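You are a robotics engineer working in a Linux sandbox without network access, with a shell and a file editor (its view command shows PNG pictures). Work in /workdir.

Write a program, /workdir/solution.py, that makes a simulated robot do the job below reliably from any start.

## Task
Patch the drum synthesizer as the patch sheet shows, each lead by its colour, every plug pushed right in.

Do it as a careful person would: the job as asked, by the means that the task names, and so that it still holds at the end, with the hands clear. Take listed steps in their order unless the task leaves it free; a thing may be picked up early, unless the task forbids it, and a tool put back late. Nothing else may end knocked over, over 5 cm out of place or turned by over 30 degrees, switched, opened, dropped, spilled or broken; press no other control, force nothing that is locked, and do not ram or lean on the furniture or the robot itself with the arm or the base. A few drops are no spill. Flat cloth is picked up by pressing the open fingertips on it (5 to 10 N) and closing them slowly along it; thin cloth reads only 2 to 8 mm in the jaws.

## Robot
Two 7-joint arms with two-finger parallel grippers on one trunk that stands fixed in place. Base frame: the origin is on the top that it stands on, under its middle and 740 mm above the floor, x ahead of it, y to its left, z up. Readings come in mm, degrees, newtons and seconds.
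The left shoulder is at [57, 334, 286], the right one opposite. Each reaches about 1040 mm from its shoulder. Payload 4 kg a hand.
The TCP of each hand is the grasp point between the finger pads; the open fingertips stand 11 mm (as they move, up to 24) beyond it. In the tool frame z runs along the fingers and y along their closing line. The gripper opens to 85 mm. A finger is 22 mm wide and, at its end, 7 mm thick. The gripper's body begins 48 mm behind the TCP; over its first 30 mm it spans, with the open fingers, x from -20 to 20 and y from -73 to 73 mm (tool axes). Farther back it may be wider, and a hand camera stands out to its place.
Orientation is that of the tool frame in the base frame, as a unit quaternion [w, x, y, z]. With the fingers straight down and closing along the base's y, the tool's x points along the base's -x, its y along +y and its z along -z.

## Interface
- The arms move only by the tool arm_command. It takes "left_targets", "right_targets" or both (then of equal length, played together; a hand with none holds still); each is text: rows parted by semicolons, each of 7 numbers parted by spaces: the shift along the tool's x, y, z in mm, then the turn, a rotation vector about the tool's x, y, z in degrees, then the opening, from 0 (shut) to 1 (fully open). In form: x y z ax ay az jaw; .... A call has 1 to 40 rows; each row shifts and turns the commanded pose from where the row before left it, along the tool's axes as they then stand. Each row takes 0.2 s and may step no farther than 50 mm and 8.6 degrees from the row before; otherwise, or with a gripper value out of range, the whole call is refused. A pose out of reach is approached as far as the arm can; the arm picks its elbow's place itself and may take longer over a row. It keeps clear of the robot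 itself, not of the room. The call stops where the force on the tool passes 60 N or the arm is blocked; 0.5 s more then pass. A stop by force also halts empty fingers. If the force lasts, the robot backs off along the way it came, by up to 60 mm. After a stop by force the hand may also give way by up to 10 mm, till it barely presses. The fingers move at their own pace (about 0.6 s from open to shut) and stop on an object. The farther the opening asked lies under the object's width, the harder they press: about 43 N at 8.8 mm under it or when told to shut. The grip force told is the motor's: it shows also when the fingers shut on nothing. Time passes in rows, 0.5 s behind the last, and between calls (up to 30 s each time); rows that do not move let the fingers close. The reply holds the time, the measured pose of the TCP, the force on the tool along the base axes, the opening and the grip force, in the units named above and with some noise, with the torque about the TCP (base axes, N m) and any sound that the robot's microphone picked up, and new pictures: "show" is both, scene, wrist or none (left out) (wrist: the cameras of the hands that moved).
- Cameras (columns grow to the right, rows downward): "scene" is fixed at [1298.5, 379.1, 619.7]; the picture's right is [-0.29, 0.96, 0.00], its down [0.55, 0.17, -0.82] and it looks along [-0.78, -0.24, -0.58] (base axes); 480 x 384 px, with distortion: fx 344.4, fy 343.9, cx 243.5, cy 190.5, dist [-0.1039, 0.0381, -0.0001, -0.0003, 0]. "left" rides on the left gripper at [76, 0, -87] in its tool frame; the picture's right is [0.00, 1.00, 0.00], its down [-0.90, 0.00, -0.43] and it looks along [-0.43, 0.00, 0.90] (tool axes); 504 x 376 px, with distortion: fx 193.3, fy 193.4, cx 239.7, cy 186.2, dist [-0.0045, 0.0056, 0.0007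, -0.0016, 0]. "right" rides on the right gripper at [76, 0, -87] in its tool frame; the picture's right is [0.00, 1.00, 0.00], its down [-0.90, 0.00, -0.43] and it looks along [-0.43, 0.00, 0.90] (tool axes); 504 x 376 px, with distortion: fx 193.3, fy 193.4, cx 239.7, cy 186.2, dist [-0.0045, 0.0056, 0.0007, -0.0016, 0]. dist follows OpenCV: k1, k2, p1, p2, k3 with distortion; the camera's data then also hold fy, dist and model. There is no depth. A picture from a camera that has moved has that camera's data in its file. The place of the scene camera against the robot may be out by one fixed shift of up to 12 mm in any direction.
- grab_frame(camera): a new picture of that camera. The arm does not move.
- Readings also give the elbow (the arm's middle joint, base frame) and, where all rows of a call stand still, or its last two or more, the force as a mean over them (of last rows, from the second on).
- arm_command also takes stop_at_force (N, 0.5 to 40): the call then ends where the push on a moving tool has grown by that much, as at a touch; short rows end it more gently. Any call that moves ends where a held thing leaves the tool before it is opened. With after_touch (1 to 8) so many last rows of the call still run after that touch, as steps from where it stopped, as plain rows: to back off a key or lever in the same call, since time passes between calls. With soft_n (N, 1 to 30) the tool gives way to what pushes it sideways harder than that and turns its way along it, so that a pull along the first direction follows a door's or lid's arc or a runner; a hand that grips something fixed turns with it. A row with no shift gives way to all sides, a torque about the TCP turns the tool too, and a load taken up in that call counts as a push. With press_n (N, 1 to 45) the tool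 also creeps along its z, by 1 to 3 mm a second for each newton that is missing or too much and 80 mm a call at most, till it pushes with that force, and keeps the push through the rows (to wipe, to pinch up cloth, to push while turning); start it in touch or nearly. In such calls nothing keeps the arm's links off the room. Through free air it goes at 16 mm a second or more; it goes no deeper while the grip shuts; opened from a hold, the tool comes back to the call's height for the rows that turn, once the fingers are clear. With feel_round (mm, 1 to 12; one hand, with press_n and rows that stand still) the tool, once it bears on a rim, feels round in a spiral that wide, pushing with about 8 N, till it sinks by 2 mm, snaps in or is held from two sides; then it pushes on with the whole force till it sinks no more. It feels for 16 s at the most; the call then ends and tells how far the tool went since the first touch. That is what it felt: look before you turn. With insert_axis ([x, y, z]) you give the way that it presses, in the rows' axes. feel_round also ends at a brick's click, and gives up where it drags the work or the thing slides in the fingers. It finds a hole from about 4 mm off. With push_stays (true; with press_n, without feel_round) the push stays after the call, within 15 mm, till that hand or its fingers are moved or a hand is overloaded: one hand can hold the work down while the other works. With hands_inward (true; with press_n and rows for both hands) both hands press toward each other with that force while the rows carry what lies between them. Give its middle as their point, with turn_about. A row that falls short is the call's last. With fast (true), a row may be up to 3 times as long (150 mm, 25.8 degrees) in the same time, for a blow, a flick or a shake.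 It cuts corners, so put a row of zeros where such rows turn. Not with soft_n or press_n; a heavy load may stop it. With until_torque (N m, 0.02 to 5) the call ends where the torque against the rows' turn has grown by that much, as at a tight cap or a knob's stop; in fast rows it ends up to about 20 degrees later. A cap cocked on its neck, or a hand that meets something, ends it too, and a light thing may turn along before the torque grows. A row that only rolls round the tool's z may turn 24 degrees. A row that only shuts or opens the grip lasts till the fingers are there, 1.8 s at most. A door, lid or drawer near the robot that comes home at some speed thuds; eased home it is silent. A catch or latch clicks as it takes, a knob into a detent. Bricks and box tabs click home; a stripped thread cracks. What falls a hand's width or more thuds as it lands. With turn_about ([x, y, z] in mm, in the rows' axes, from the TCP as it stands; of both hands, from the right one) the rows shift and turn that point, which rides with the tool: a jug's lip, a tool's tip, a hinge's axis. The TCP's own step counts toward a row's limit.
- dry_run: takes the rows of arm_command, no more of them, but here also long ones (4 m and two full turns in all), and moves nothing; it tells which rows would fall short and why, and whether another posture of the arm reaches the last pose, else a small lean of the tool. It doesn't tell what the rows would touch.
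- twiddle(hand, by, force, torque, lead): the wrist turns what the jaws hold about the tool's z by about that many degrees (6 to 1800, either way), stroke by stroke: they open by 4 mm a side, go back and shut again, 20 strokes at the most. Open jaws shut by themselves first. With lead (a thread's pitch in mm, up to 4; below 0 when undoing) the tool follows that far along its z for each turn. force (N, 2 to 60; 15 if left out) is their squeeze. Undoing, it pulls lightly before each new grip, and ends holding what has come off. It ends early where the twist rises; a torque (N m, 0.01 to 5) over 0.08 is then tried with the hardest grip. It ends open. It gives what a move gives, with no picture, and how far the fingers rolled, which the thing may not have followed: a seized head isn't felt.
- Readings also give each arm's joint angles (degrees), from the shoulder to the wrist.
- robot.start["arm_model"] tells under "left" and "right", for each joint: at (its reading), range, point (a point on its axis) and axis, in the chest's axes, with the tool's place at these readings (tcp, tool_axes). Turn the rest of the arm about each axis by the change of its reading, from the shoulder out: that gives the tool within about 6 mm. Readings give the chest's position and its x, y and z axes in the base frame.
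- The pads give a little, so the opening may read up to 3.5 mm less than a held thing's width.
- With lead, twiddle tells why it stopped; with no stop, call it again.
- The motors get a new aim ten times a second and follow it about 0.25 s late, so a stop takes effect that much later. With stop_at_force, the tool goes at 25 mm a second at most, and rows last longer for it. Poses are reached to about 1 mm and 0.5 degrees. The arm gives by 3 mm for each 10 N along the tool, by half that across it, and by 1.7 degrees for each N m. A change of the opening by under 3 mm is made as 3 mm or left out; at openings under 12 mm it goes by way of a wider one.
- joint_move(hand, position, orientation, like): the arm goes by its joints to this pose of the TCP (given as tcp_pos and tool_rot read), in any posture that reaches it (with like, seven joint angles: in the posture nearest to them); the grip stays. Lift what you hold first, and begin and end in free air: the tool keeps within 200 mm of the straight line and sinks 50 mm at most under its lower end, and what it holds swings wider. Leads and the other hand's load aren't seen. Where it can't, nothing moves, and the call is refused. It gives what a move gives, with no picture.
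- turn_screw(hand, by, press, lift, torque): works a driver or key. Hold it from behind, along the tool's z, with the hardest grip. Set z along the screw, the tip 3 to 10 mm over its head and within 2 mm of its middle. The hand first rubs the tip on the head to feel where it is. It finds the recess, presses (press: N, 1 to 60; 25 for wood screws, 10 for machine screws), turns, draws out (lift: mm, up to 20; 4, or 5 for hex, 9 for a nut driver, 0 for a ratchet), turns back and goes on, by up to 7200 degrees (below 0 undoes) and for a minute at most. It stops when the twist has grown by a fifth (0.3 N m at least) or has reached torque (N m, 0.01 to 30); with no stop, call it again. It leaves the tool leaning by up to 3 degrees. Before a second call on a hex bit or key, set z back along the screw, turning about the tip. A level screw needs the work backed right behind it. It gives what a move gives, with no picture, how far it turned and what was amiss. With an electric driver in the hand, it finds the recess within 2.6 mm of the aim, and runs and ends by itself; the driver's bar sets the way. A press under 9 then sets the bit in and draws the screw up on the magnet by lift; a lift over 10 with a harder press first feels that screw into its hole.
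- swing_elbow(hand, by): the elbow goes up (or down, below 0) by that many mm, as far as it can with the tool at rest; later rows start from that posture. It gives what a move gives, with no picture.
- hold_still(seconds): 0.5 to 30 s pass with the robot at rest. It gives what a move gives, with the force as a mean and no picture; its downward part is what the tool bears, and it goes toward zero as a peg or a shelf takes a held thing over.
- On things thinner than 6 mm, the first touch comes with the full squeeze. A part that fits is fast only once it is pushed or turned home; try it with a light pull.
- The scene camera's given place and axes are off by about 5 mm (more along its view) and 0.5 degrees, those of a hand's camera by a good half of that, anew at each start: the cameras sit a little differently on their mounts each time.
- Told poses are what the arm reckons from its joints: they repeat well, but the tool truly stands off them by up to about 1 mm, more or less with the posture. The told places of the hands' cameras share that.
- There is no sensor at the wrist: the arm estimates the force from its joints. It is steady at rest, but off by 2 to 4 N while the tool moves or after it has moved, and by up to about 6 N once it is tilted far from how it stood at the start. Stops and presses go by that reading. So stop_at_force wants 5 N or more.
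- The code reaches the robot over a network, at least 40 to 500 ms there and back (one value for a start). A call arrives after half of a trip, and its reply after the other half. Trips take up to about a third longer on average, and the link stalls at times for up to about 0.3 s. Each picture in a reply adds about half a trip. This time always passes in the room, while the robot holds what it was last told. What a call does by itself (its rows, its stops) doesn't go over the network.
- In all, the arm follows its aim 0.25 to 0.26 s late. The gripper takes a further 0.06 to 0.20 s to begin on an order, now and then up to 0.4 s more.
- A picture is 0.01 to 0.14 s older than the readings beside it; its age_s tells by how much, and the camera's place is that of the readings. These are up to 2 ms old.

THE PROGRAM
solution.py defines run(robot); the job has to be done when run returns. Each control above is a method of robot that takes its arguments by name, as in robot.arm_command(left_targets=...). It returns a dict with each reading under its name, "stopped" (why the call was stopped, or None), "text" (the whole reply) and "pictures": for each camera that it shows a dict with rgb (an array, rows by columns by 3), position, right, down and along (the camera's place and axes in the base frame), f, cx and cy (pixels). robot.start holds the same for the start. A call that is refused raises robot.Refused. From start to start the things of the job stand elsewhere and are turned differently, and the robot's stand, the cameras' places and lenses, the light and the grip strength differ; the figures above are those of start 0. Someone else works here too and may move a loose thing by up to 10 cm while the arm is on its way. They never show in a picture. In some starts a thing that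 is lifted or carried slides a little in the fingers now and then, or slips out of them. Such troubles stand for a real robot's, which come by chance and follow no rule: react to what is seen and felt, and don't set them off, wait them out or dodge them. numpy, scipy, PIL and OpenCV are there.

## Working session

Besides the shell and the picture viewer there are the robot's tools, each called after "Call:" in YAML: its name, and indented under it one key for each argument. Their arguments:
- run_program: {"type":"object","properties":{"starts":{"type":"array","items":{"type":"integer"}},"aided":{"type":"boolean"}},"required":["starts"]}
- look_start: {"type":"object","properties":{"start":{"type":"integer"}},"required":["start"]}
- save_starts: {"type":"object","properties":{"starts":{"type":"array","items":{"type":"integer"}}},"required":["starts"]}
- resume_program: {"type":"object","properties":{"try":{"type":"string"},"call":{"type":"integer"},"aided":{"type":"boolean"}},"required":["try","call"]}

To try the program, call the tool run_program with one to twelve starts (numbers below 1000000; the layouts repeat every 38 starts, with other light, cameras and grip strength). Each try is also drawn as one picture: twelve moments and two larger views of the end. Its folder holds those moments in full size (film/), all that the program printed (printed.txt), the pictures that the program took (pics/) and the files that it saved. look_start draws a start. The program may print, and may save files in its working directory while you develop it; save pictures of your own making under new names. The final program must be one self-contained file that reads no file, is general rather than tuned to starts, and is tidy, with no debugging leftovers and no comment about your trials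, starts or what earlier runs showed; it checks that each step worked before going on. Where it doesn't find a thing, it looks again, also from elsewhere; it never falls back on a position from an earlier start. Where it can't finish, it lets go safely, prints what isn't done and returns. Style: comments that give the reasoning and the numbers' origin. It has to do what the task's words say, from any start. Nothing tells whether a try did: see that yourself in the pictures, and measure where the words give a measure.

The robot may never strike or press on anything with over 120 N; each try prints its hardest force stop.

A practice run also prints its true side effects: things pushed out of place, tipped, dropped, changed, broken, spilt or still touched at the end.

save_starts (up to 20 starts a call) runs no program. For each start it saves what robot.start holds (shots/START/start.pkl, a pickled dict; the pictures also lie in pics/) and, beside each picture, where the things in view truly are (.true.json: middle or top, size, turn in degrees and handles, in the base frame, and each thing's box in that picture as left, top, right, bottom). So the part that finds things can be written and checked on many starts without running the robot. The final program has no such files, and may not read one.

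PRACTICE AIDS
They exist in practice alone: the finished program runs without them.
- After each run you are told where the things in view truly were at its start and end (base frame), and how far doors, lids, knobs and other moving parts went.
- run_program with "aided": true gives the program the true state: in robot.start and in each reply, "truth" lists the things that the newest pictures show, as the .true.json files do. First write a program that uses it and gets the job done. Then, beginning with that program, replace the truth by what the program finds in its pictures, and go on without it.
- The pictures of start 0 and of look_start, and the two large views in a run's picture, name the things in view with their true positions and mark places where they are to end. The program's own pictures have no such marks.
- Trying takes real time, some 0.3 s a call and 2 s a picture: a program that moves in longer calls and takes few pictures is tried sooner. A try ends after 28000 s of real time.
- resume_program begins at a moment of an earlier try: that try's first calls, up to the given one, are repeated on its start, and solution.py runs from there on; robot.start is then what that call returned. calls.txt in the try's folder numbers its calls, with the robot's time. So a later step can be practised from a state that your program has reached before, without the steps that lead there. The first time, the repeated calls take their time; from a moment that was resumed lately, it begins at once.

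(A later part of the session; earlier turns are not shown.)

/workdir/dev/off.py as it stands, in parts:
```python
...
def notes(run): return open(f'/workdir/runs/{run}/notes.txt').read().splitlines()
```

Call:
run_program:
  starts: [0,19,4,10,25,31]
  aided: true

```text
start 0: the program ran to its end; ended at 1398 s after 738 calls; force stops 1, the hardest at 76 N; side effects: none; picture: runs/018_start0/film.png
truly, at the start (base frame, mm): synth lead middle [455.0, 479.0, 3.0]; synth lead plug middle [593.0, 407.0, 7.0], turned 69.0 degrees; synth lead plug middle [564.0, 459.0, 7.0], turned 69.0 degrees; synth lead middle [424.0, 43.0, 14.0]; synth lead plug middle [524.0, -75.0, 18.0], turned 47.0 degrees; synth lead plug middle [517.0, -15.0, 18.0], turned 47.0 degrees; synth lead middle [321.0, -66.0, 14.0]; synth lead plug middle [422.0, -184.0, 18.0], turned 47.0 degrees; synth lead plug middle [414.0, -125.0, 18.0], turned 47.0 degrees; synth lead middle [372.0, -11.0, 14.0]; synth lead plug middle [473.0, -129.0, 18.0], turned 47.0 degrees; synth lead plug middle [465.0, -70.0, 18.0], turned 47.0 degrees; synth lead middle [690.0, 449.0, 3.0]; synth lead plug middle [817.0, 359.0, 7.0], turned 61.0 degrees; synth lead plug middle [795.0, 415.0, 7.0], turned 61.0 degrees; synth lead middle [269.0, -120.0, 14.0]
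truly, at the end (base frame, mm): synth lead middle [542.0, 269.0, 59.0]; synth lead plug middle [535.0, 164.0, 65.0], turned -51.0 degrees; synth lead plug middle [603.0, 426.0, 7.0], turned -24.0 degrees; synth lead middle [659.0, 165.0, 88.0]; synth lead plug middle [573.0, 205.0, 65.0], turned -104.0 degrees; synth lead plug middle [602.0, 101.0, 65.0], turned -55.0 degrees; synth lead middle [575.0, 225.0, 94.0]; synth lead plug middle [612.0, 245.0, 65.0], turned -149.0 degrees; synth lead plug middle [569.0, 132.0, 65.0], turned -36.0 degrees; synth lead middle [609.0, 243.0, 90.0]; synth lead plug middle [645.0, 214.0, 65.0], turned -166.0 degrees; synth lead plug middle [607.0, 173.0, 65.0], turned -38.0 degrees; synth lead middle [627.0, 166.0, 124.0]; synth lead plug middle [674.0, 110.0, 65.0], turned -44.0 degrees; synth lead plug middle [530.0, 91.0, 65.0], turned -31.0 degrees; synth lead middle [631.0, 198.0, 117.0]
12 troubles; 10 seated 8 home ; real 2805 cpu 79

start 19: the program ran to its end; ended at 1460 s after 749 calls; force stops 1, the hardest at 71 N; side effects: ds white lead a on the floor; ds white lead b on the floor; ds case was pushed out of place; picture: runs/018_start19/film.png
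truly, at the start (base frame, mm): synth lead middle [258.0, 543.0, 3.0]; synth lead plug middle [408.0, 504.0, 7.0], turned 81.0 degrees; synth lead plug middle [369.0, 548.0, 7.0], turned 81.0 degrees; synth lead middle [462.0, 132.0, 14.0]; synth lead plug middle [616.0, 117.0, 18.0], turned 91.0 degrees; synth lead plug middle [570.0, 154.0, 18.0], turned 91.0 degrees; synth lead middle [463.0, -18.0, 14.0]; synth lead plug middle [618.0, -33.0, 18.0], turned 91.0 degrees; synth lead plug middle [572.0, 4.0, 18.0], turned 91.0 degrees; synth lead middle [463.0, 57.0, 14.0]; synth lead plug middle [617.0, 42.0, 18.0], turned 91.0 degrees; synth lead plug middle [571.0, 79.0, 18.0], turned 91.0 degrees; synth lead middle [259.0, 629.0, 3.0]; synth lead plug middle [414.0, 624.0, 7.0], turned 95.0 degrees; synth lead plug middle [365.0, 658.0, 7.0], turned 95.0 degrees; synth lead middle [464.0, -93.0, 14.0]
truly, at the end (base frame, mm): synth lead middle [499.0, 601.0, 75.0]; synth lead plug middle [597.0, 486.0, 64.0], turned 70.0 degrees; synth lead plug middle [531.0, 559.0, 62.0], turned -33.0 degrees; synth lead middle [441.0, 393.0, 38.0]; synth lead plug middle [466.0, 430.0, 32.0], turned -38.0 degrees; synth lead plug middle [415.0, 247.0, 18.0], turned -50.0 degrees; synth lead middle [530.0, 408.0, 44.0]; synth lead plug middle [542.0, 254.0, 18.0], turned 10.0 degrees; synth lead plug middle [531.0, 350.0, 19.0], turned -102.0 degrees; synth lead middle [605.0, 419.0, 26.0]; synth lead plug middle [504.0, 303.0, 18.0], turned 136.0 degrees; synth lead plug middle [604.0, 352.0, 19.0], turned -116.0 degrees; brown work board middle [508.0, 165.0, 6.0], turned 91.0 degrees; drum synthesizer middle [487.0, 586.0, 41.0], turned 92.0 degrees
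20 troubles; 4 seated 4 home ; real 2351 cpu 128

start 4: the program ran to its end; ended at 1572 s after 905 calls; force stops 0; side effects: none; picture: runs/018_start4/film.png
truly, at the start (base frame, mm): synth lead middle [591.0, 542.0, 5.0]; synth lead plug middle [622.0, 389.0, 7.0], turned 17.0 degrees; synth lead plug middle [649.0, 449.0, 8.0], turned 18.0 degrees; synth lead middle [412.0, 37.0, 14.0]; synth lead plug middle [508.0, -85.0, 18.0], turned 45.0 degrees; synth lead plug middle [503.0, -25.0, 18.0], turned 44.0 degrees; synth lead middle [305.0, -68.0, 14.0]; synth lead plug middle [401.0, -190.0, 18.0], turned 45.0 degrees; synth lead plug middle [396.0, -130.0, 18.0], turned 44.0 degrees; synth lead middle [359.0, -15.0, 14.0]; synth lead plug middle [454.0, -137.0, 18.0], turned 45.0 degrees; synth lead plug middle [449.0, -78.0, 18.0], turned 44.0 degrees; synth lead middle [637.0, 468.0, 3.0]; synth lead plug middle [773.0, 393.0, 7.0], turned 67.0 degrees; synth lead plug middle [745.0, 445.0, 7.0], turned 67.0 degrees; synth lead middle [251.0, -120.0, 14.0]
truly, at the end (base frame, mm): synth lead middle [532.0, 247.0, 78.0]; synth lead plug middle [529.0, 153.0, 65.0], turned -32.0 degrees; synth lead plug middle [492.0, 151.0, 72.0], turned -26.0 degrees; synth lead middle [649.0, 160.0, 92.0]; synth lead plug middle [568.0, 193.0, 65.0], turned -93.0 degrees; synth lead plug middle [593.0, 88.0, 65.0], turned -48.0 degrees; synth lead middle [491.0, 132.0, 76.0]; synth lead plug middle [434.0, -37.0, 23.0], turned -20.0 degrees; synth lead plug middle [561.0, 120.0, 65.0], turned -30.0 degrees; synth lead middle [650.0, 227.0, 77.0]; synth lead plug middle [641.0, 199.0, 65.0], turned -119.0 degrees; synth lead plug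 middle [601.0, 160.0, 65.0], turned -81.0 degrees; synth lead middle [556.0, 103.0, 120.0]; synth lead plug middle [665.0, 94.0, 65.0], turned -56.0 degrees; synth lead plug middle [521.0, 81.0, 65.0], turned -13.0 degrees; synth lead middle [716.0, 169.0, 87.0]
18 troubles; 7 seated 7 home ; real 2968 cpu 113

start 10: the program ran to its end; ended at 902 s after 519 calls; force stops 0; side effects: none; picture: runs/018_start10/film.png
truly, at the start (base frame, mm): synth lead middle [592.0, 485.0, 4.0]; synth lead plug middle [670.0, 352.0, 7.0], turned 33.0 degrees; synth lead plug middle [687.0, 423.0, 7.0], turned 45.0 degrees; synth lead middle [431.0, 62.0, 14.0]; synth lead plug middle [526.0, -60.0, 18.0], turned 44.0 degrees; synth lead plug middle [521.0, -1.0, 18.0], turned 44.0 degrees; synth lead middle [323.0, -42.0, 14.0]; synth lead plug middle [418.0, -165.0, 18.0], turned 44.0 degrees; synth lead plug middle [413.0, -105.0, 18.0], turned 44.0 degrees; synth lead middle [377.0, 10.0, 14.0]; synth lead plug middle [472.0, -112.0, 18.0], turned 44.0 degrees; synth lead plug middle [467.0, -53.0, 18.0], turned 44.0 degrees; synth lead middle [691.0, 415.0, 4.0]; synth lead plug middle [828.0, 351.0, 7.0], turned 72.0 degrees; synth lead plug middle [803.0, 398.0, 7.0], turned 73.0 degrees; synth lead middle [269.0, -94.0, 14.0]
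truly, at the end (base frame, mm): synth lead middle [616.0, 298.0, 71.0]; synth lead plug middle [548.0, 178.0, 65.0], turned -53.0 degrees; synth lead plug middle [779.0, 360.0, 8.0], turned 109.0 degrees; synth lead middle [668.0, 184.0, 92.0]; synth lead plug middle [588.0, 217.0, 65.0], turned -72.0 degrees; synth lead plug middle [612.0, 112.0, 65.0], turned -48.0 degrees; synth lead middle [501.0, 147.0, 79.0]; synth lead plug middle [454.0, -24.0, 18.0], turned -18.0 degrees; synth lead plug middle [580.0, 145.0, 65.0], turned -31.0 degrees; synth lead middle [648.0, 254.0, 97.0]; synth lead plug middle [660.0, 222.0, 65.0], turned -124.0 degrees; synth lead plug middle [620.0, 184.0, 65.0], turned -54.0 degrees; synth lead middle [657.0, 320.0, 53.0]; synth lead plug middle [802.0, 345.0, 8.0], turned 109.0 degrees; synth lead plug middle [739.0, 376.0, 8.0], turned 113.0 degrees; synth lead middle [542.0, 141.0, 88.0]
18 troubles; 7 seated 5 home ; real 1762 cpu 56

start 25: the program ran to its end; ended at 1685 s after 1085 calls; force stops 0; side effects: none; picture: runs/018_start25/film.png
truly, at the start (base frame, mm): synth lead middle [566.0, 438.0, 5.0]; synth lead plug middle [668.0, 323.0, 7.0], turned -142.0 degrees; synth lead plug middle [660.0, 389.0, 7.0], turned -115.0 degrees; synth lead middle [433.0, 49.0, 14.0]; synth lead plug middle [534.0, -69.0, 18.0], turned 47.0 degrees; synth lead plug middle [526.0, -10.0, 18.0], turned 47.0 degrees; synth lead middle [331.0, -60.0, 14.0]; synth lead plug middle [432.0, -178.0, 18.0], turned 47.0 degrees; synth lead plug middle [424.0, -119.0, 18.0], turned 47.0 degrees; synth lead middle [382.0, -6.0, 14.0]; synth lead plug middle [483.0, -124.0, 18.0], turned 47.0 degrees; synth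 lead plug middle [475.0, -64.0, 18.0], turned 47.0 degrees; synth lead middle [653.0, 479.0, 3.0]; synth lead plug middle [777.0, 388.0, 7.0], turned 57.0 degrees; synth lead plug middle [758.0, 442.0, 7.0], turned 61.0 degrees; synth lead middle [279.0, -115.0, 14.0]
truly, at the end (base frame, mm): synth lead middle [459.0, 155.0, 57.0]; synth lead plug middle [544.0, 169.0, 65.0], turned 145.0 degrees; synth lead plug middle [380.0, -6.0, 18.0], turned 139.0 degrees; synth lead middle [729.0, 224.0, 54.0]; synth lead plug middle [612.0, 122.0, 70.0], turned -29.0 degrees; synth lead plug middle [696.0, 147.0, 68.0], turned -79.0 degrees; synth lead middle [617.0, 225.0, 83.0]; synth lead plug middle [577.0, 138.0, 65.0], turned -53.0 degrees; synth lead plug middle [561.0, 153.0, 68.0], turned -76.0 degrees; synth lead middle [588.0, 295.0, 75.0]; synth lead plug middle [626.0, 165.0, 69.0], turned -8.0 degrees; synth lead plug middle [636.0, 225.0, 72.0], turned -8.0 degrees; synth lead middle [653.0, 479.0, 3.0]; synth lead plug middle [777.0, 388.0, 7.0], turned 57.0 degrees; synth lead plug middle [758.0, 442.0, 7.0], turned 61.0 degrees; synth lead middle [703.0, 271.0, 47.0]
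9 troubles; 2 seated 2 home ; real 3355 cpu 81

start 31: the program ran to its end; ended at 1854 s after 822 calls; force stops 1, the hardest at 60 N; side effects: none; picture: runs/018_start31/film.png
truly, at the start (base frame, mm): synth lead middle [543.0, 544.0, 3.0]; synth lead plug middle [623.0, 411.0, 7.0], turned 37.0 degrees; synth lead plug middle [625.0, 471.0, 7.0], turned 37.0 degrees; synth lead middle [448.0, 65.0, 14.0]; synth lead plug middle [550.0, -52.0, 18.0], turned 47.0 degrees; synth lead plug middle [542.0, 7.0, 18.0], turned 47.0 degrees; synth lead middle [346.0, -45.0, 14.0]; synth lead plug middle [448.0, -162.0, 18.0], turned 47.0 degrees; synth lead plug middle [440.0, -103.0, 18.0], turned 47.0 degrees; synth lead middle [397.0, 10.0, 14.0]; synth lead plug middle [499.0, -107.0, 18.0], turned 47.0 degrees; synth lead plug middle [491.0, -48.0, 18.0], turned 47.0 degrees; synth lead middle [699.0, 560.0, 1.0]; synth lead plug middle [726.0, 407.0, 7.0], turned 16.0 degrees; synth lead plug middle [750.0, 462.0, 7.0], turned 16.0 degrees; synth lead middle [295.0, -100.0, 14.0]
truly, at the end (base frame, mm): synth lead middle [465.0, 180.0, 55.0]; synth lead plug middle [560.0, 186.0, 65.0], turned -34.0 degrees; synth lead plug middle [408.0, 41.0, 18.0], turned 160.0 degrees; synth lead middle [683.0, 188.0, 90.0]; synth lead plug middle [598.0, 227.0, 65.0], turned -95.0 degrees; synth lead plug middle [627.0, 123.0, 65.0], turned -57.0 degrees; synth lead middle [565.0, 121.0, 80.0]; synth lead plug middle [593.0, 154.0, 65.0], turned -45.0 degrees; synth lead plug middle [457.0, -10.0, 21.0], turned -53.0 degrees; synth lead middle [675.0, 270.0, 76.0]; synth lead plug middle [670.0, 237.0, 65.0], turned -79.0 degrees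; synth lead plug middle [632.0, 196.0, 65.0], turned -55.0 degrees; synth lead middle [648.0, 220.0, 106.0]; synth lead plug middle [699.0, 133.0, 65.0], turned -44.0 degrees; synth lead plug middle [562.0, 134.0, 69.0], turned -46.0 degrees; synth lead middle [671.0, 200.0, 105.0]
18 troubles; 8 seated 5 home ; real 3299 cpu 82
```

```bash
cd /workdir && for s in 0 19 4 10 25 31; do echo "== $s"; grep TROUBLE runs/018_start$s/notes.txt | cut -c1-120; done
```

```text
== 0
#180 326s TROUBLE green the plug is not in its jack
#215 402s TROUBLE green no loose green plug is in sight
#275 499s TROUBLE yellow the hand did not get down
#314 579s TROUBLE yellow stopped in row 2 (left hand): the held thing left the tool; the commanded pose is now the measu
#390 724s TROUBLE purple stopped in row 1 (left hand): the force on the tool passed its limit at 76 N (the readings are 
#483 864s TROUBLE red the hand did not get down
#503 903s TROUBLE red the hand did not get down
#573 1045s TROUBLE white the hand did not get down
#661 1245s TROUBLE green no loose green plug is in sight
#698 1323s TROUBLE green no loose green plug is in sight
#715 1349s TROUBLE red the hand did not get down
#733 1387s TROUBLE red the hand did not get down
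== 19
#60 118s TROUBLE blue the plug is not in its jack
#115 240s TROUBLE blue the pin does not find the jack
#172 349s TROUBLE green the plug is no longer where it was
#195 381s TROUBLE green the plug is no longer where it was
#350 702s TROUBLE purple the plug is no longer where it was
#378 772s TROUBLE purple the plug is no longer where it was
#412 833s TROUBLE red no loose red plug is in sight
#445 891s TROUBLE red no loose red plug is in sight
#459 911s TROUBLE white the plug is no longer where it was
#474 933s TROUBLE white the plug is no longer where it was
#503 1001s TROUBLE green the plug is no longer where it was
#531 1070s TROUBLE green the plug is no longer where it was
#559 1140s TROUBLE purple the plug is no longer where it was
#587 1210s TROUBLE purple the plug is no longer where it was
#613 1269s TROUBLE blue something holds the hand back
#647 1333s TROUBLE red no loose red plug is in sight
#680 1393s TROUBLE red no loose red plug is in sight
#695 1421s TROUBLE white the plug is no longer where it was
#736 1447s TROUBLE white the plug is no longer where it was
#744 1456s TROUBLE blue no blue plug can be taken
== 4
#98 174s TROUBLE blue the plug is not in its jack
#130 216s TROUBLE blue no loose blue plug is in sight
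#245 411s TROUBLE yellow the plug is not in its jack
#264 447s TROUBLE yellow the hand did not get down
#311 530s TROUBLE purple no purple plug can be taken
#320 539s TROUBLE purple no purple plug can be taken
#392 665s TROUBLE red there is no way to the jack
#457 716s TROUBLE red no red plug can be taken
#571 925s TROUBLE white the plug is not in its jack
#581 948s TROUBLE white no white plug can be taken
#614 1020s TROUBLE blue no loose blue plug is in sight
#652 1102s TROUBLE blue no loose blue plug is in sight
#713 1192s TROUBLE purple the plug is no longer where it was
#740 1256s TROUBLE white no white plug can be taken
#750 1276s TROUBLE white no white plug can be taken
#799 1348s TROUBLE purple the plug is no longer where it was
#878 1516s TROUBLE yellow the hand did not get down
#900 1560s TROUBLE yellow the hand did not get down
== 10
#56 100s TROUBLE blue stopped in row 2 (left hand): the held thing left the tool; the commanded pose is now the measured
#131 235s TROUBLE green stopped in row 2 (left hand): the held thing left the tool; the commanded pose is now the measur
#234 422s TROUBLE yellow the hand did not get down
#255 457s TROUBLE yellow the hand did not get down
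#302 542s TROUBLE purple no purple plug can be taken
#311 551s TROUBLE purple no purple plug can be taken
#366 651s TROUBLE red the plug is no longer where it was
#381 679s TROUBLE red the plug is no longer where it was
#400 716s TROUBLE white the hand did not get down
#418 752s TROUBLE white the hand did not get down
#430 773s TROUBLE yellow no yellow plug can be taken
#443 790s TROUBLE yellow no yellow plug can be taken
#453 802s TROUBLE purple no purple plug can be taken
#462 811s TROUBLE purple no purple plug can be taken
#471 821s TROUBLE red no red plug can be taken
#479 828s TROUBLE red no red plug can be taken
#496 856s TROUBLE white the hand did not get down
#514 891s TROUBLE white the hand did not get down
== 25
#61 160s TROUBLE blue the plug is not in its jack
#97 230s TROUBLE blue the plug is not in its jack
#134 307s TROUBLE green the plug is not in its jack
#174 393s TROUBLE green the plug is not in its jack
#212 477s TROUBLE yellow the plug is not in its jack
#275 574s TROUBLE yellow no yellow plug can be taken
#314 668s TROUBLE purple the plug is not in its jack
#350 739s TROUBLE purple the plug is not in its jack
#433 900s TROUBLE red the plug is not in its jack
== 31
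#96 200s TROUBLE blue stopped in row 2 (left hand): the held thing left the tool; the commanded pose is now the measured
#132 287s TROUBLE green stopped in row 2 (left hand): the held thing left the tool; the commanded pose is now the measur
#174 389s TROUBLE green the plug is not in its jack
#211 484s TROUBLE yellow the plug is not in its jack
#230 527s TROUBLE yellow the hand did not get down
#306 699s TROUBLE purple stopped in row 2 (left hand): the force on the tool passed its limit at 60 N (the readings are 
#391 901s TROUBLE red the hand did not get down
#411 948s TROUBLE red the hand did not get down
#516 1190s TROUBLE white the plug is not in its jack
#525 1220s TROUBLE white no white plug can be taken
#588 1339s TROUBLE green the plug is no longer where it was
#608 1388s TROUBLE red the hand did not get down
#628 1436s TROUBLE red the hand did not get down
#638 1461s TROUBLE white no white plug can be taken
#658 1504s TROUBLE white the plug is no longer where it was
#689 1597s TROUBLE green the plug is no longer where it was
#710 1645s TROUBLE yellow the hand did not get down
#816 1841s TROUBLE yellow the hand did not get down
```

```bash
cd /workdir && grep -v -E "follow 4|elbow|held|grip" runs/018_start0/notes.txt | sed -e 's/, dtype=float32//g' -e 's/stopped in row 2 (left hand): //' -e 's/; the commanded pose is now the measured one//' -e 's/(left hand): //' | cut -c1-190 | head -190
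```

```text
#16 32s panel 0.61 [496.5 123.5  61. ] 46.95 {'left': ([-0.1,  0.1, -1.6, -0.2,  0.1,  0.4]), 'right': ([-1.7, -1.9,  0.8, -0.1, -0.1, -0.1])} 0.11
#25 50s stock {'red': [[270.0, -133.0], [288.0, -191.0]], 'white': [[415.0, 10.0], [390.0, 64.0]], 'yellow': [[-275.0, 146.0], [-238.0, 99.0]], 'blue': [[-87.0, 99.0], [-125.0, 145.0]], 'gre
#25 50s === step blue
#31 58s   seen blue [(([-87.,  99.,  18.]), -1, 0, ([2.5, 2.5])), (([-125.,  145.,   18.]), 2, 2, ([2.5, 2.4]))]
#36 63s take blue [-86.7  99.9  18. ] [ 74.1 -67.2  -0.2] [ 1.2 -0.2 -0. ] [2.4] Grasp(lean=63, skew=20, flipped=False)
#42 68s   carry (1, 2) -131.17 190.00 0 []
#55 94s   press -1.50 10.40 11.90 [ 2.  -0.9] [-10.9   8.8  45. ]  None
#57 96s   touch -0.90 [-0.2  1.1  4.2]
#62 102s === step blue
#68 109s   seen blue [(([-114.,  150.,   28.]), -43, 20, ([2.5, 2.1]))]
#73 113s take blue [-115.5  150.3   27.6] [  4.4 -94.1 -33.6] [-0.8 -0.7 -0.2] [2.3] Grasp(lean=63, skew=0, flipped=False)
#79 121s   carry (2, 0) -137.56 190.00 0 [(109.48354171996263)]
#93 157s   press -1.50 10.40 11.50 [2.  0.6] [-9.1  2.7 40.1] heard: snap None
#95 160s   touch -0.40 [-3.2  0.8  6.6]
#100 171s === step green
#106 179s   seen green [(([-200.,  144.,   18.]), 1, 0, ([2. , 1.8])), (([-163.,   98.,   18.]), -1, -2, ([2. , 1.9]))]
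#113 188s take green [-163.3   99.4   18.4] [ 75.3 -65.8   2.7] [ 0.6 -1.   0. ] [1.9] Grasp(lean=58, skew=0, flipped=False)
#119 197s   carry (2, 1) -126.07 190.00 0 []
#133 231s   press -1.10 10.40 8.60 [ 0.8 -0.2] [-9.   4.8 39.4] heard: snap None
#135 233s   touch -0.60 [-1.7  1.7  5. ]
#140 245s === step green
#149 257s   seen green [(([-112.,   84.,   31.]), -58, 23, ([1.9, 1.8]))]
#156 269s take green [-112.7   85.2   30.3] [-18.5 -89.9 -39.7] [ 0.3 -0.7 -0.3] [1.9] Grasp(lean=63, skew=0, flipped=False)
#162 278s   carry (3, 1) -166.34 190.00 0 [(136.33838592291846)]
#176 322s   press -21.00 10.40 14.00 [-0.2 -0.7] [-1.  -0.2  2.3]  None
#178 324s   touch -21.00 [-0.5 -0.6 -1.3]
#180 326s TROUBLE green the plug is not in its jack
#182 336s === step green
#215 402s TROUBLE green no loose green plug is in sight
#217 405s === step yellow
#223 412s   seen yellow [(([-238.,   98.,   18.]), 2, 0, ([2.8, 2.8])), (([-276.,  144.,   18.]), 1, 0, ([2.6, 2.9]))]
#229 420s take yellow [-238.1   98.5   18. ] [ 75.1 -66.    0.3] [ 0.5 -0.3 -0. ] [2.9] Grasp(lean=63, skew=0, flipped=False)
#235 426s   carry (1, 1) -128.89 190.00 0 []
#249 457s   press -1.60 10.40 11.50 [2.1 0.2] [-8.   7.3 43.5] heard: snap None
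#251 459s   touch -1.20 [-2.5  0.   4.3]
#256 471s === step yellow
#265 481s   seen yellow [(([-135.,   69.,   25.]), -67, 14, ([2.6, 2.6]))]
#272 494s take yellow [-135.8   69.5   25. ] [-34.9 -90.5 -24.3] [-0.  -0.8 -0.2] [2.7] Grasp(lean=63, skew=0, flipped=False)
#274 498s   stop the force on the tool changed by as much [461.2  -9.6  50.2] -111.01 47.87 [-1.1  0.7  1.9] to [460.5  -9.3  43.7]
#275 499s   stop the force on the tool changed by as much [461.5 -10.1  49.4] -110.81 47.80 [-1.7  0.4  1. ] to [460.5  -9.3  43.7]
#275 499s TROUBLE yellow the hand did not get down
#278 509s === step yellow
#287 520s   seen yellow [(([-134.,   68.,   26.]), -69, 16, ([2.6, 2.8]))]
#293 530s take yellow [-134.7   68.3   25.6] [-35.1 -89.5 -27.5] [-0.4 -0.5 -0.2] [2.8] Grasp(lean=63, skew=0, flipped=False)
#299 538s   carry (3, 0) -146.95 190.00 0 [(139.26673361099458)]
#313 578s   press -1.90 10.40 11.50 [3.  1.1] [-10.2   3.4  39.6] heard: snap None
#316 580s   stop the force on the tool changed by as much [616.  243.8 122.8] -147.12 -0.77 [-1.7  0.7  5.5] to [614.1 246.9 325. ]
#317 589s === step purple
#323 597s   seen purple [(([-351.,  143.,   18.]), -1, -2, ([2.2, 1.8])), (([-313.,   97.,   18.]), -1, -2, ([2. , 1.9]))]
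#329 604s take purple [-312.9   97.7   18.5] [ 74.4 -66.8   3.6] [ 0.3 -0.3  0. ] [1.9] Grasp(lean=53, skew=0, flipped=False)
#335 610s   carry (2, 2) -145.77 190.00 0 []
#349 642s   press -1.50 10.40 11.50 [ 1.2 -0.9] [-13.    4.9  41.3] heard: snap None
#351 645s   touch -0.80 [-3.6  1.1  4.4]
#356 657s === step purple
#362 665s   seen purple [(([-130.,   70.,   30.]), -83, 21, ([1.8, 1.4]))]
#369 676s take purple [-130.    70.7   29.9] [-56.8 -73.7 -36.5] [-0.1 -0.4 -0.2] [1.8] Grasp(lean=63, skew=0, flipped=False)
#375 685s   carry (3, 3) -165.01 190.00 0 [(170.6360968594266)]
#389 723s   press 8.70 10.40 11.20 [ 0.6 -0.5] [-17.4   5.4  43.7]  None
#390 724s TROUBLE purple stopped in row 1 the force on the tool passed its limit at 76 N (the readings are from after the stop)
#393 725s   stop the force on the tool changed by as much [713.2 151.3  98.2] -164.94 0.24 [ 4.  -0.5 -0.2] to [713.6 151.  325. ]
#394 726s   stop the force on the tool changed by as much [713.2 151.5  98.3] -164.94 0.48 [ 2.4  0.  -0.7] to [713.6 151.  325. ]
#394 726s   hooked [713.2 151.5  98.3] [ 2.4  0.  -0.7]
#395 727s   stop the force on the tool changed by as much [713.2 151.5  98.3] -165.07 0.26 [3.5 0.  0.9] to [676.2 151.6 136. ]
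#396 728s   stop the force on the tool changed by as much [713.3 151.3  98.3] -164.94 0.57 [ 3.2  0.5 -0.2] to [676.2 151.6 136. ]
#399 730s   stop the force on the tool changed by as much [713.2 151.3  98.3] -164.94 0.47 [ 3.   0.  -0.5] to [713.3 151.3 325. ]
#400 731s   stop the force on the tool changed by as much [713.1 151.3  98.3] -164.94 0.45 [ 3.3  0.  -0.4] to [713.3 151.3 325. ]
#400 731s   hooked [713.1 151.3  98.3] [ 3.3  0.  -0.4]
#401 732s   stop the force on the tool changed by as much [713.6 151.5  98.5] -164.94 0.81 [ 0.7 -0.1  0.8] to [676.2 151.4 136. ]
#402 733s   stop the force on the tool changed by as much [713.4 151.5  98.6] -164.83 0.47 [ 2.   0.  -0.8] to [676.2 151.4 136. ]
#405 734s   stop the force on the tool changed by as much [713.3 151.4  98.6] -164.83 0.57 [-0.8  0.2  0.5] to [713.4 151.5 325. ]
#406 735s   stop the force on the tool changed by as much [713.5 151.3  98.6] -165.07 0.89 [-1.3 -0.7 -0.4] to [713.4 151.5 325. ]
#406 735s   hooked [713.5 151.3  98.6] [-1.3 -0.7 -0.4]
#407 736s   stop the force on the tool changed by as much [713.6 151.3  98.6] -165.07 0.79 [ 0.  -0.1 -0.1] to [676.4 151.4 136. ]
#408 737s   stop the force on the tool changed by as much [713.4 151.4  98.7] -164.94 0.58 [ 0.2 -0.4  0. ] to [676.4 151.4 136. ]
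#411 738s   stop the force on the tool changed by as much [713.3 151.4  98.7] -164.94 0.70 [-0.7 -0.2  0. ] to [713.4 151.4 325. ]
#412 739s   stop the force on the tool changed by as much [713.3 151.4  98.7] -164.94 0.70 [-0.6  0.   0. ] to [713.4 151.4 325. ]
#412 739s   hooked [713.3 151.4  98.7] [-0.6  0.   0. ]
#413 740s   stop the force on the tool changed by as much [713.5 151.5  98.7] -164.94 0.60 [ 0.4 -0.2 -0.2] to [676.3 151.5 136. ]
#414 741s   stop the force on the tool changed by as much [713.3 151.6  98.8] -164.94 0.48 [ 1.   0.  -0.1] to [676.3 151.5 136. ]
#417 742s   stop the force on the tool changed by as much [713.4 151.1  98.9] -164.94 0.77 [-0.3 -0.1 -0.6] to [713.3 151.6 325. ]
#418 744s   stop the force on the tool changed by as much [713.3 151.2  98.9] -164.94 0.77 [-0.1 -0.2 -0.5] to [713.3 151.6 325. ]
#418 744s   hooked [713.3 151.2  98.9] [-0.1 -0.2 -0.5]
#419 745s   stop the force on the tool changed by as much [713.3 151.2  99. ] -164.94 0.65 [ 0.4  1.2 -0.2] to [676.3 151.4 136. ]
#420 746s   stop the force on the tool changed by as much [712.8 151.7  98.9] -165.07 0.61 [ 0.8  0.8 -0.6] to [676.3 151.4 136. ]
#423 747s   stop the force on the tool changed by as much [712.8 151.3  99. ] -165.05 0.68 [ 0.2  0.5 -1.3] to [712.8 151.7 325. ]
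#424 748s   stop the force on the tool changed by as much [712.8 151.3  99. ] -165.05 0.68 [-0.4  0.5 -1.6] to [712.8 151.7 325. ]
#424 748s   hooked [712.8 151.3  99. ] [-0.4  0.5 -1.6]
#425 749s   stop the force on the tool changed by as much [712.8 151.4  99. ] -165.05 0.58 [-0.2  0.8 -1. ] to [676.  151.4 136. ]
#426 750s   stop the force on the tool changed by as much [712.8 151.3  99.1] -165.05 0.58 [-0.6  0.3 -1. ] to [676.  151.4 136. ]
#426 750s === step red
#435 770s   seen red [(([ 288., -191.,    7.]), 21, 0, ([2.1, 2.3])), (([ 270., -135.,    7.]), 22, -1, ([1.7, 1.8]))]
#440 776s take red [ 269.1 -134.     7.4] [ 94.  -34.1   2.5] [-0.1 -0.8 -0. ] [1.8] Grasp(lean=63, skew=0, flipped=False)
#446 781s   carry (1, 0) -142.16 190.00 0 []
#460 816s   press -1.10 10.40 10.40 [ 0.6 -0.3] [-15.4   4.8  44.5]  None
#462 818s   touch -0.30 [-1.6  1.4  1.4]
#467 831s === step red
#473 838s   seen red [(([ 285., -125.,    7.]), 112, 1, ([2.3, 2.1]))]
#480 859s take red [ 284.9 -125.4    7.2] [31.4 94.9 -1.6] [ 0.  0. -0.] [2.4] Grasp(lean=48, skew=0, flipped=False)
#482 863s   stop the force on the tool changed by as much [595.3 400.4  43. ] 71.45 46.86 [-0.8  0.4  0.4] to [594.8 400.9  25.7]
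#483 864s   stop the force on the tool changed by as much [594.9 400.8  42.9] 71.63 46.78 [-1.4  0.2  0. ] to [594.8 400.9  25.7]
#483 864s TROUBLE red the hand did not get down
#486 874s === step red
#493 883s   seen red [(([ 285., -125.,    8.]), 112, -4, ([2.2, 2.1]))]
#500 898s take red [ 284.6 -125.6    7.8] [30.7 95.   6.2] [-0.4 -0.2 -0. ] [2.3] Grasp(lean=44, skew=0, flipped=False)
#502 902s   stop the force on the tool changed by as much [594.7 400.1  43.1] 71.97 46.65 [-0.9  1.1  1.3] to [594.3 400.   25.7]
#503 903s   stop the force on the tool changed by as much [594.5 400.3  44.3] 71.96 47.37 [-0.8  1.6  2.9] to [594.3 400.   25.7]
#503 903s TROUBLE red the hand did not get down
#506 913s === step white
#514 926s   seen white [(([415.,   8.,   7.]), 16, 0, ([3. , 3.2])), (([389.,  62.,   7.]), 16, 0, ([2.9, 3.1]))]
#522 941s take white [389.1  64.1   7. ] [ 88.5 -46.6  -0.1] [ 0.9 -1.3 -0. ] [2.9] Grasp(lean=63, skew=0, flipped=False)
#530 950s   carry (2, 3) -137.65 190.00 0 []
#545 989s   press -1.10 10.40 11.50 [2.1 0.2] [-8.3  2.6 41. ] heard: snap None
#547 991s   touch -0.70 [-0.7  0.3  3.3]
#552 1003s === step white
#564 1020s   seen white [(([374.,  80.,   7.]), 82, 2, ([3.1]))]
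#571 1040s take white [374.3  79.    7.4] [79.9 60.1 -3. ] [-0.2  0.7 -0. ] [2.8] Grasp(lean=63, skew=0, flipped=False)
#573 1045s TROUBLE white the hand did not get down
#576 1058s === step white
#585 1066s   seen white [(([361.,  85.,   8.]), 76, 3, ([3.]))]
#592 1086s take white [361.2  85.1   7.6] [85.9 51.  -4.5] [-0.   0.5 -0. ] [2.9] Grasp(lean=58, skew=0, flipped=False)
#598 1095s   carry (0, 1) -115.56 190.00 1 [(51.895910643839755)]
#612 1139s   press -1.10 10.40 11.90 [2.4 0.4] [-9.2  5.6 42.7] heard: snap None
#614 1142s   touch -0.50 [-1.  -1.1  4.3]
#619 1154s === step green
#657 1236s   seen green [(([176.,  43.,  77.]), 120, -8, ([1.1, 0.4]))]
#661 1245s TROUBLE green no loose green plug is in sight
#663 1248s === step green
#698 1323s TROUBLE green no loose green plug is in sight
#700 1325s === step red
#706 1330s   seen red [(([ 286., -125.,    7.]), 112, 0, ([2.2, 2.2]))]
#712 1345s take red [ 285.1 -125.4    7.1] [31.3 95.  -0.3] [-1.   0.3 -0. ] [2.6] Grasp(lean=48, skew=0, flipped=False)
#714 1348s   stop the force on the tool changed by as much [593.8 400.3  43.2] 71.36 47.32 [-0.6  0.3  0.9] to [594.  400.5  25.4]
#715 1349s   stop the force on the tool changed by as much [593.6 400.8  44.5] 71.71 47.68 [-1.3  0.5  0.6] to [594.  400.5  25.4]
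#715 1349s TROUBLE red the hand did not get down
#718 1359s === step red
#724 1366s   seen red [(([ 285., -125.,    7.]), 112, 0, ([2.2, 2.2]))]
#730 1382s take red [ 285.6 -125.     7. ] [35.4 93.5 -0.2] [-0.   0.2 -0. ] [2.3] Grasp(lean=44, skew=0, flipped=False)
#732 1386s   stop the force on the tool changed by as much [594.6 401.5  37.4] 69.13 43.68 [-0.1  0.1  0.3] to [594.2 401.4  26. ]
#733 1387s   stop the force on the tool changed by as much [594.2 401.7  37.8] 69.45 43.90 [-0.2  0.2  0. ] to [594.2 401.4  26. ]
#733 1387s TROUBLE red the hand did not get down
10 seated 8 home
```

```bash
cd /workdir && cat > dev/n.sh <<'E'
#!/bin/bash
# n.sh run first last [exclude-regex]
awk -v a=$2 -v b=$3 '{n=substr($1,2)+0} n>=a&&n<=b' runs/$1/notes.txt | grep -v -E "${4:-elbow}" | sed -e 's/, dtype=float32//g' -e 's/stopped in row . (left hand): //' -e 's/; the commanded pose is now the measured one//' -e 's/(left hand): //' -e 's/the force on the tool changed by as much/F/' -e 's/it sank and bears again, or is held from two sides/sank/' -e 's/  */ /g' | cut -c1-${5:-200}
E
chmod +x dev/n.sh; dev/n.sh 018_start25 30 440 "elbow|grip|seen|take|===|carry|follow 4"; echo; dev/n.sh 018_start19 30 175 "elbow|grip"
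```

```text
#47 106s held blue [ 1.8 -0.8 3. ] [-0.3 4.4] [[ 5. 48. 33. 0. 29. 27. 32. 40.] [-17. -13. 30. 10. -17. 31. -32. 40.]] [613.6 108.2 182.5] [ 4.5 5.3 -99.8]
#50 127s entry (1, 2) -27.63 [-2.5 0.7 -4.1] [ 1.2 -0.5 0.7] [ 2.8 -2.5 7.3] None
#52 145s entry (1, 2) -27.63 [ 1. 14.1 -39.3] [-0.1 0.1 -0.2] [0.1 0.7 0.8] sank
#57 154s press -26.00 10.80 19.60 [ 4.6 -5.6] [-3.8 -2.2 32.1] None
#59 158s touch -26.20 [-0.5 -0.1 0.3]
#61 160s TROUBLE blue the plug is not in its jack
#85 195s held blue [-0.6 0.1 3.1] [0.4 5.4] [[ -0. 49. 24. 0. 26. 26. 30. 40.] [-17. -17. 32. 1. -19. 19. -46. 40.]] [613.1 109.1 184.9] [ 4.9 7.7 -99.6]
#88 216s entry (1, 2) -21.63 [ 7.4 6.1 -37.3] [-0. -0.1 0.1] [ 0.1 -1. 1.5] sank
#93 224s press -22.90 10.80 17.20 [ 8.4 -1.6] [ 8.9 -2. 26.8] None
#95 227s touch -20.50 [ 1.1 -0.9 4.6]
#97 230s TROUBLE blue the plug is not in its jack
#122 270s held green [-0.1 0.4 1.2] [-0.2 8.3] [[ 0. 41. 12. 13. 18. 22. 34. 40.] [-16. -14. 31. 8. -20. 19. -27. 40.]] [616.6 179.7 185.5] [ 10.3 9.9 -99. ]
#125 292s entry (2, 1) -28.67 [ 6.4 10.7 -38. ] [-0.1 0.5 0. ] [0.2 0.6 0.2] sank
#130 300s press -28.40 10.80 11.50 [ 2.1 -2.3] [-5.9 2.4 34.5] None
#132 305s touch -28.30 [-0.8 1.3 0.1]
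#134 307s TROUBLE green the plug is not in its jack
#160 344s held green [-0.2 -0.2 1.9] [-0.2 4.6] [[ -2. 52. 19. 0. 22. 21. 26. 40.] [-16. -14. 31. 6. -18. 27. -33. 40.]] [617.8 180.2 185.6] [ 6. 5.4 -99.7]
#163 366s entry (2, 1) -22.41 [ 3.5 3.2 -2.9] [ 0.1 -0.5 0.1] [0.2 1.9 6.7] None
#165 379s entry (2, 1) -22.41 [ -0.6 4.2 -37.1] [-0.3 -0.2 0.1] [-0.6 1.9 1.6] sank
#170 387s press -28.20 10.80 13.70 [3.4 0.2] [-7. 3.7 32.9] None
#172 391s touch -25.10 [ 0. -0.8 -0.6]
#174 393s TROUBLE green the plug is not in its jack
#198 430s held yellow [-0.2 -0.4 1.6] [1. 8.1] [[ 15. 53. 14. 0. 48. 23. 40. 40.] [-15. -11. 30. 17. -14. 28. -20. 40.]] [578.7 138.4 185. ] [ 6.3 12.9 -99. ]
#201 451s entry (1, 1) -28.83 [-0.3 -4.3 -4.6] [ 0.5 -0.3 -0.3] [4.9 0.8 5.1] None
#203 461s entry (1, 1) -28.83 [ 1.2 11.3 -37.7] [-0.3 -0.5 -0.1] [-0.1 0.2 2. ] sank
#208 470s press -28.20 10.80 13.70 [ 0.3 -2.1] [-5.1 2.4 26.2] None
#210 474s touch -19.20 [ 1. 0.3 -1.2]
#212 477s TROUBLE yellow the plug is not in its jack
#237 513s held yellow [ 0.4 -1. 1.3] [1. 2.3] [[ 18. 50. 25. 0. 46. 18. 40. 40.] [-14. -12. 28. 6. -16. 26. -26. 40.]] [577.7 139.2 184.8] [ 0.8 4.7 -99.9]
#245 523s held yellow [0.4 0.3 2.4] [ 1.1 -6.7] [[ 17. 54. 14. 0. 41. 23. 40. 40.] [ -4. 11. 27. 38. -15. 29. -3. 7.]] [578. 140.2 176. ] [-12.6 -3.2 -99.2]
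#248 534s entry (1, 1) -31.45 [ 4.8 2.4 -23.5] [-0.2 -1.7 -0.2] [1.4 2.2 2.3] sank
#253 542s press -1.60 10.80 12.40 [ 1.5 -0.6] [-13.4 6.1 45.1] heard: snap None
#255 545s touch -1.30 [-2. 1. 5.]
#300 614s held purple [-1.2 -1.2 3. ] [-0.3 5.2] [[ 17. 57. 22. 0. 27. 27. 39. 40.] [-13. -20. 35. -13. -22. 36. -48. 40.]] [651.5 149. 187. ] [ 3.6 8. -99.6]
#303 636s entry (2, 2) -31.84 [-0.4 -4.3 -3.7] [ 1.5 -0.4 0.5] [4.7 0.2 6.2] None
#305 654s entry (2, 2) -31.84 [ -5.1 14.7 -32.2] [-1.4 -0.8 0.6] [0.2 1.7 1. ] sank
#310 662s press -21.00 10.80 13.70 [ 2.7 -2.9] [-9. 2.4 32.7] None
#312 666s touch -20.90 [2.9 1.9 6. ]
#314 668s TROUBLE purple the plug is not in its jack
#338 702s held purple [-0.6 0. 3.3] [0.2 2.5] [[ -1. 48. 21. 0. 25. 28. 29. 40.] [-18. -13. 31. -5. -21. 32. -37. 40.]] [651.3 150.1 184.7] [ 3. 3. -99.9]
#341 724s entry (2, 2) -24.53 [ 10.6 5.2 -31.2] [-1. -1.8 0.2] [-0.8 1.3 1.4] sank
#346 733s press -20.10 10.80 13.90 [ 6.4 -7.5] [ 2. -5.6 25.7] None
#348 737s touch -21.90 [ 0.5 0.6 -1.4]
#350 739s TROUBLE purple the plug is not in its jack
#375 777s held red [ 0.4 -0.2 4.1] [ 0.2 -2.3] [[ -0. 46. 34. 3. 20. 22. 34. 40.] [-12. -4. 30. 12. -19. 37. -10. 35.]] [547.8 172.5 184.2] [ -3. -2.7 -99.9]
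#378 792s entry (1, 0) -29.35 [ 3.2 3. -28.3] [ 0.4 -1. 0.1] [1.5 2. 2.8] sank
#383 800s press -1.50 10.80 12.40 [ 1.7 -1.4] [-9.2 4.6 44.6] heard: snap None
#385 802s touch -0.50 [-0.4 0.4 5.2]
#421 860s follow 12 [2, 7] [ 0.8 -0.1] 0.15 0.07
#421 860s held red [ 0.7 -1.2 1.9] [-0.7 5.2] [[ 4. 42. 28. 0. 49. 29. 38. 40.] [ 24. 25. 36. -11. 43. 32. 31. 40.]] [505.2 131.4 183.6] [ -5. 7.9 -99.6]
#424 885s entry (0, 0) -21.78 [ -0.1 7.2 -38.8] [0.2 0.7 0.6] [0.1 1.8 1. ] sank
#429 893s press -28.40 10.80 13.90 [-0.3 -2.7] [-5.2 -0.7 21.6] None
#431 897s touch -17.00 [ 0.5 1.3 -0.7]
#433 900s TROUBLE red the plug is not in its jack

#31 70s seen blue [(([-125., 146., 18.]), 2, 0, ([3. , 2.4])), (([-87., 101., 18.]), -2, -1, ([2.9, 2.5]))]
#37 79s take blue [-86.7 100.8 18.2] [100. 2.5 1.6] [-0.1 0.2 -0. ] [2.9] Grasp(lean=53, skew=20, flipped=False)
#43 85s carry (1, 2) -125.41 190.00 0 []
#48 98s follow 4 [12, 13] [0.1 0.1] 0.03 0.14
#48 98s held blue [0.3 0.3 1.5] [-0.6 -0.9] [[ -1. 50. 27. 0. 9. 24. -8. 40.] [-17. -13. 14. -9. 14. 11. -41. 40.]] [551.7 299.1 185. ] [ 0.4 -1.6 -100. ]
#51 105s entry (1, 2) -37.87 [ 1.5 1.1 -19.4] [-0.3 -1.7 -0.5] [-0.7 0.1 -0.6] sank
#56 113s press -22.00 10.90 13.70 [1.5 1.9] [-3.7 1.9 13.9] None
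#58 115s touch -22.10 [0. 0.3 0.3]
#60 118s TROUBLE blue the plug is not in its jack
#62 120s === step blue
#68 128s seen blue [(([-85., 135., 38.]), -62, 36, ([2.4, 2.2]))]
#73 133s take blue [-85.2 135.8 37.7] [ 36.4 -72.2 -58.9] [ 0.5 -0.5 -0.5] [2.2] Grasp(lean=63, skew=0, flipped=False)
#79 139s carry (1, 2) -125.45 190.00 0 []
#84 148s follow 4 [11, 14] [0.2 0.2] 0.03 0.16
#84 148s held blue [1.6 0.4 2.7] [-0. -5.6] [[ 0. 47. 29. 0. 14. 40. -4. 40.] [-17. -14. 18. -12. 0. 13. -40. 40.]] [552.5 299.9 182.8] [ -6.2 -8.2 -99.5]
#87 159s entry (1, 2) -32.64 [-4.1 -1.1 -6.3] [ 0.6 -3.6 -0.4] [0.3 0.2 0.1] sank
#89 167s entry (1, 2) -32.64 [-0.7 -4.5 -6.1] [-0.1 -1.9 -0.4] [-0.3 0.7 0.8] sank
#91 167s carry (1, 2) -155.45 190.00 0 []
#96 172s follow 4 [13, 12] [0. 0.2] 0.07 0.24
#96 172s held blue [-5.8 -0.4 -1.2] [0.7 1. ] [[ 6. 42. 6. 0. 31. 36. 40. 40.] [-15. -7. -4. -5. -3. -5. -22. 40.]] [550.4 296.1 190.5] [ 0.7 1.8 -100. ]
#98 176s stop F [534.5 287.2 127.1] -155.55 -32.26 [-2.3 -0.5 1. ] to [534.6 289.6 122.1]
#99 177s stop F [535. 287.2 127.3] -155.72 -31.87 [-2.2 -0.8 1.1] to [534.6 289.6 122.1]
#100 185s entry (1, 2) -31.65 [-0.7 -5.9 -0.8] [-0.5 -2.4 -0.4] [-1.2 -0.1 0.3] sank
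#102 203s entry (1, 2) -31.65 [-5.3 0.5 -5.6] [-3.1 -2.5 -3.4] [-9.1 1.9 3.9] None
#104 203s carry (1, 2) -95.45 190.00 0 []
#109 211s follow 4 [12, 13] [0.3 0.2] -0.01 0.11
#109 211s held blue [ 0.8 -0.6 4. ] [ 1.1 -22.7] [[ 18. 25. 32. 0. 50. 48. 39. 40.] [-14. -15. 29. -15. -22. -9. -60. 40.]] [554.4 299.9 181.7] [ -5.6 -40.3 -91.4]
#111 214s stop F [548.4 271.4 118.7] -95.11 -55.42 [-0.4 -0.1 1.7] to [548.3 272.3 113.1]
#112 215s stop F [548.2 271.2 118.7] -95.40 -55.42 [0.1 0.1 0.9] to [548.3 272.3 113.1]
#113 222s entry (1, 2) -54.97 [-2.9 -2.8 0.7] [-0.7 -2.2 -0.3] [0.6 0.4 1.6] sank
#115 240s entry (1, 2) -54.97 [ -8.4 -11.6 -2.1] [-2.7 -0.2 -2.9] [2.8 0.3 6.9] None
#115 240s TROUBLE blue the pin does not find the jack
#116 240s lay [310. 90. 7.] 0.00
#119 250s recover the force on the tool passed its limit at 71 N (the readings are from after the stop)
#122 253s === step green
#128 262s seen green [(([-200., 146., 18.]), 2, 0, ([2.5, 1.7])), (([-162., 100., 18.]), 1, -1, ([2.1, 1.6]))]
#134 269s take green [-161.5 100.7 18.3] [99.9 3. 1.9] [ 0.4 0.2 -0. ] [2.] Grasp(lean=53, skew=0, flipped=False)
#140 275s carry (2, 1) -125.38 190.00 0 []
#145 285s follow failed
#145 285s held green [-1.1 -0.1 1.3] [-0.3 -0.7] [[ -1. 32. 39. 0. 6. 39. 11. 40.] [-18. -10. 34. -4. 17. 25. -40. 40.]] [504.2 353.9 187.2] [ -0.3 -1. -100. ]
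#148 310s entry (2, 1) -37.73 [ 0.9 -1.2 -53.1] [-2.7 -1.1 -2.5] [-2.7 4.4 7.1] None
#153 317s press -69.40 10.90 10.90 [ 2. -2.7] [-0.7 0.5 0.2] None
#155 325s touch -9.00 [-1. -0.8 -1.3]
#160 330s === step green
#166 339s seen green [(([-11., 75., 71.]), -86, -13, ([ 1.5, -2.5]))]
#172 349s take green [-0.2 78.6 68.5] [ 5.9 -97.4 21.8] [ 3.9 10.9 -2.4] [-1.6] Grasp(lean=63, skew=-10, flipped=False)
#172 349s TROUBLE green the plug is no longer where it was
#174 351s === step green
```

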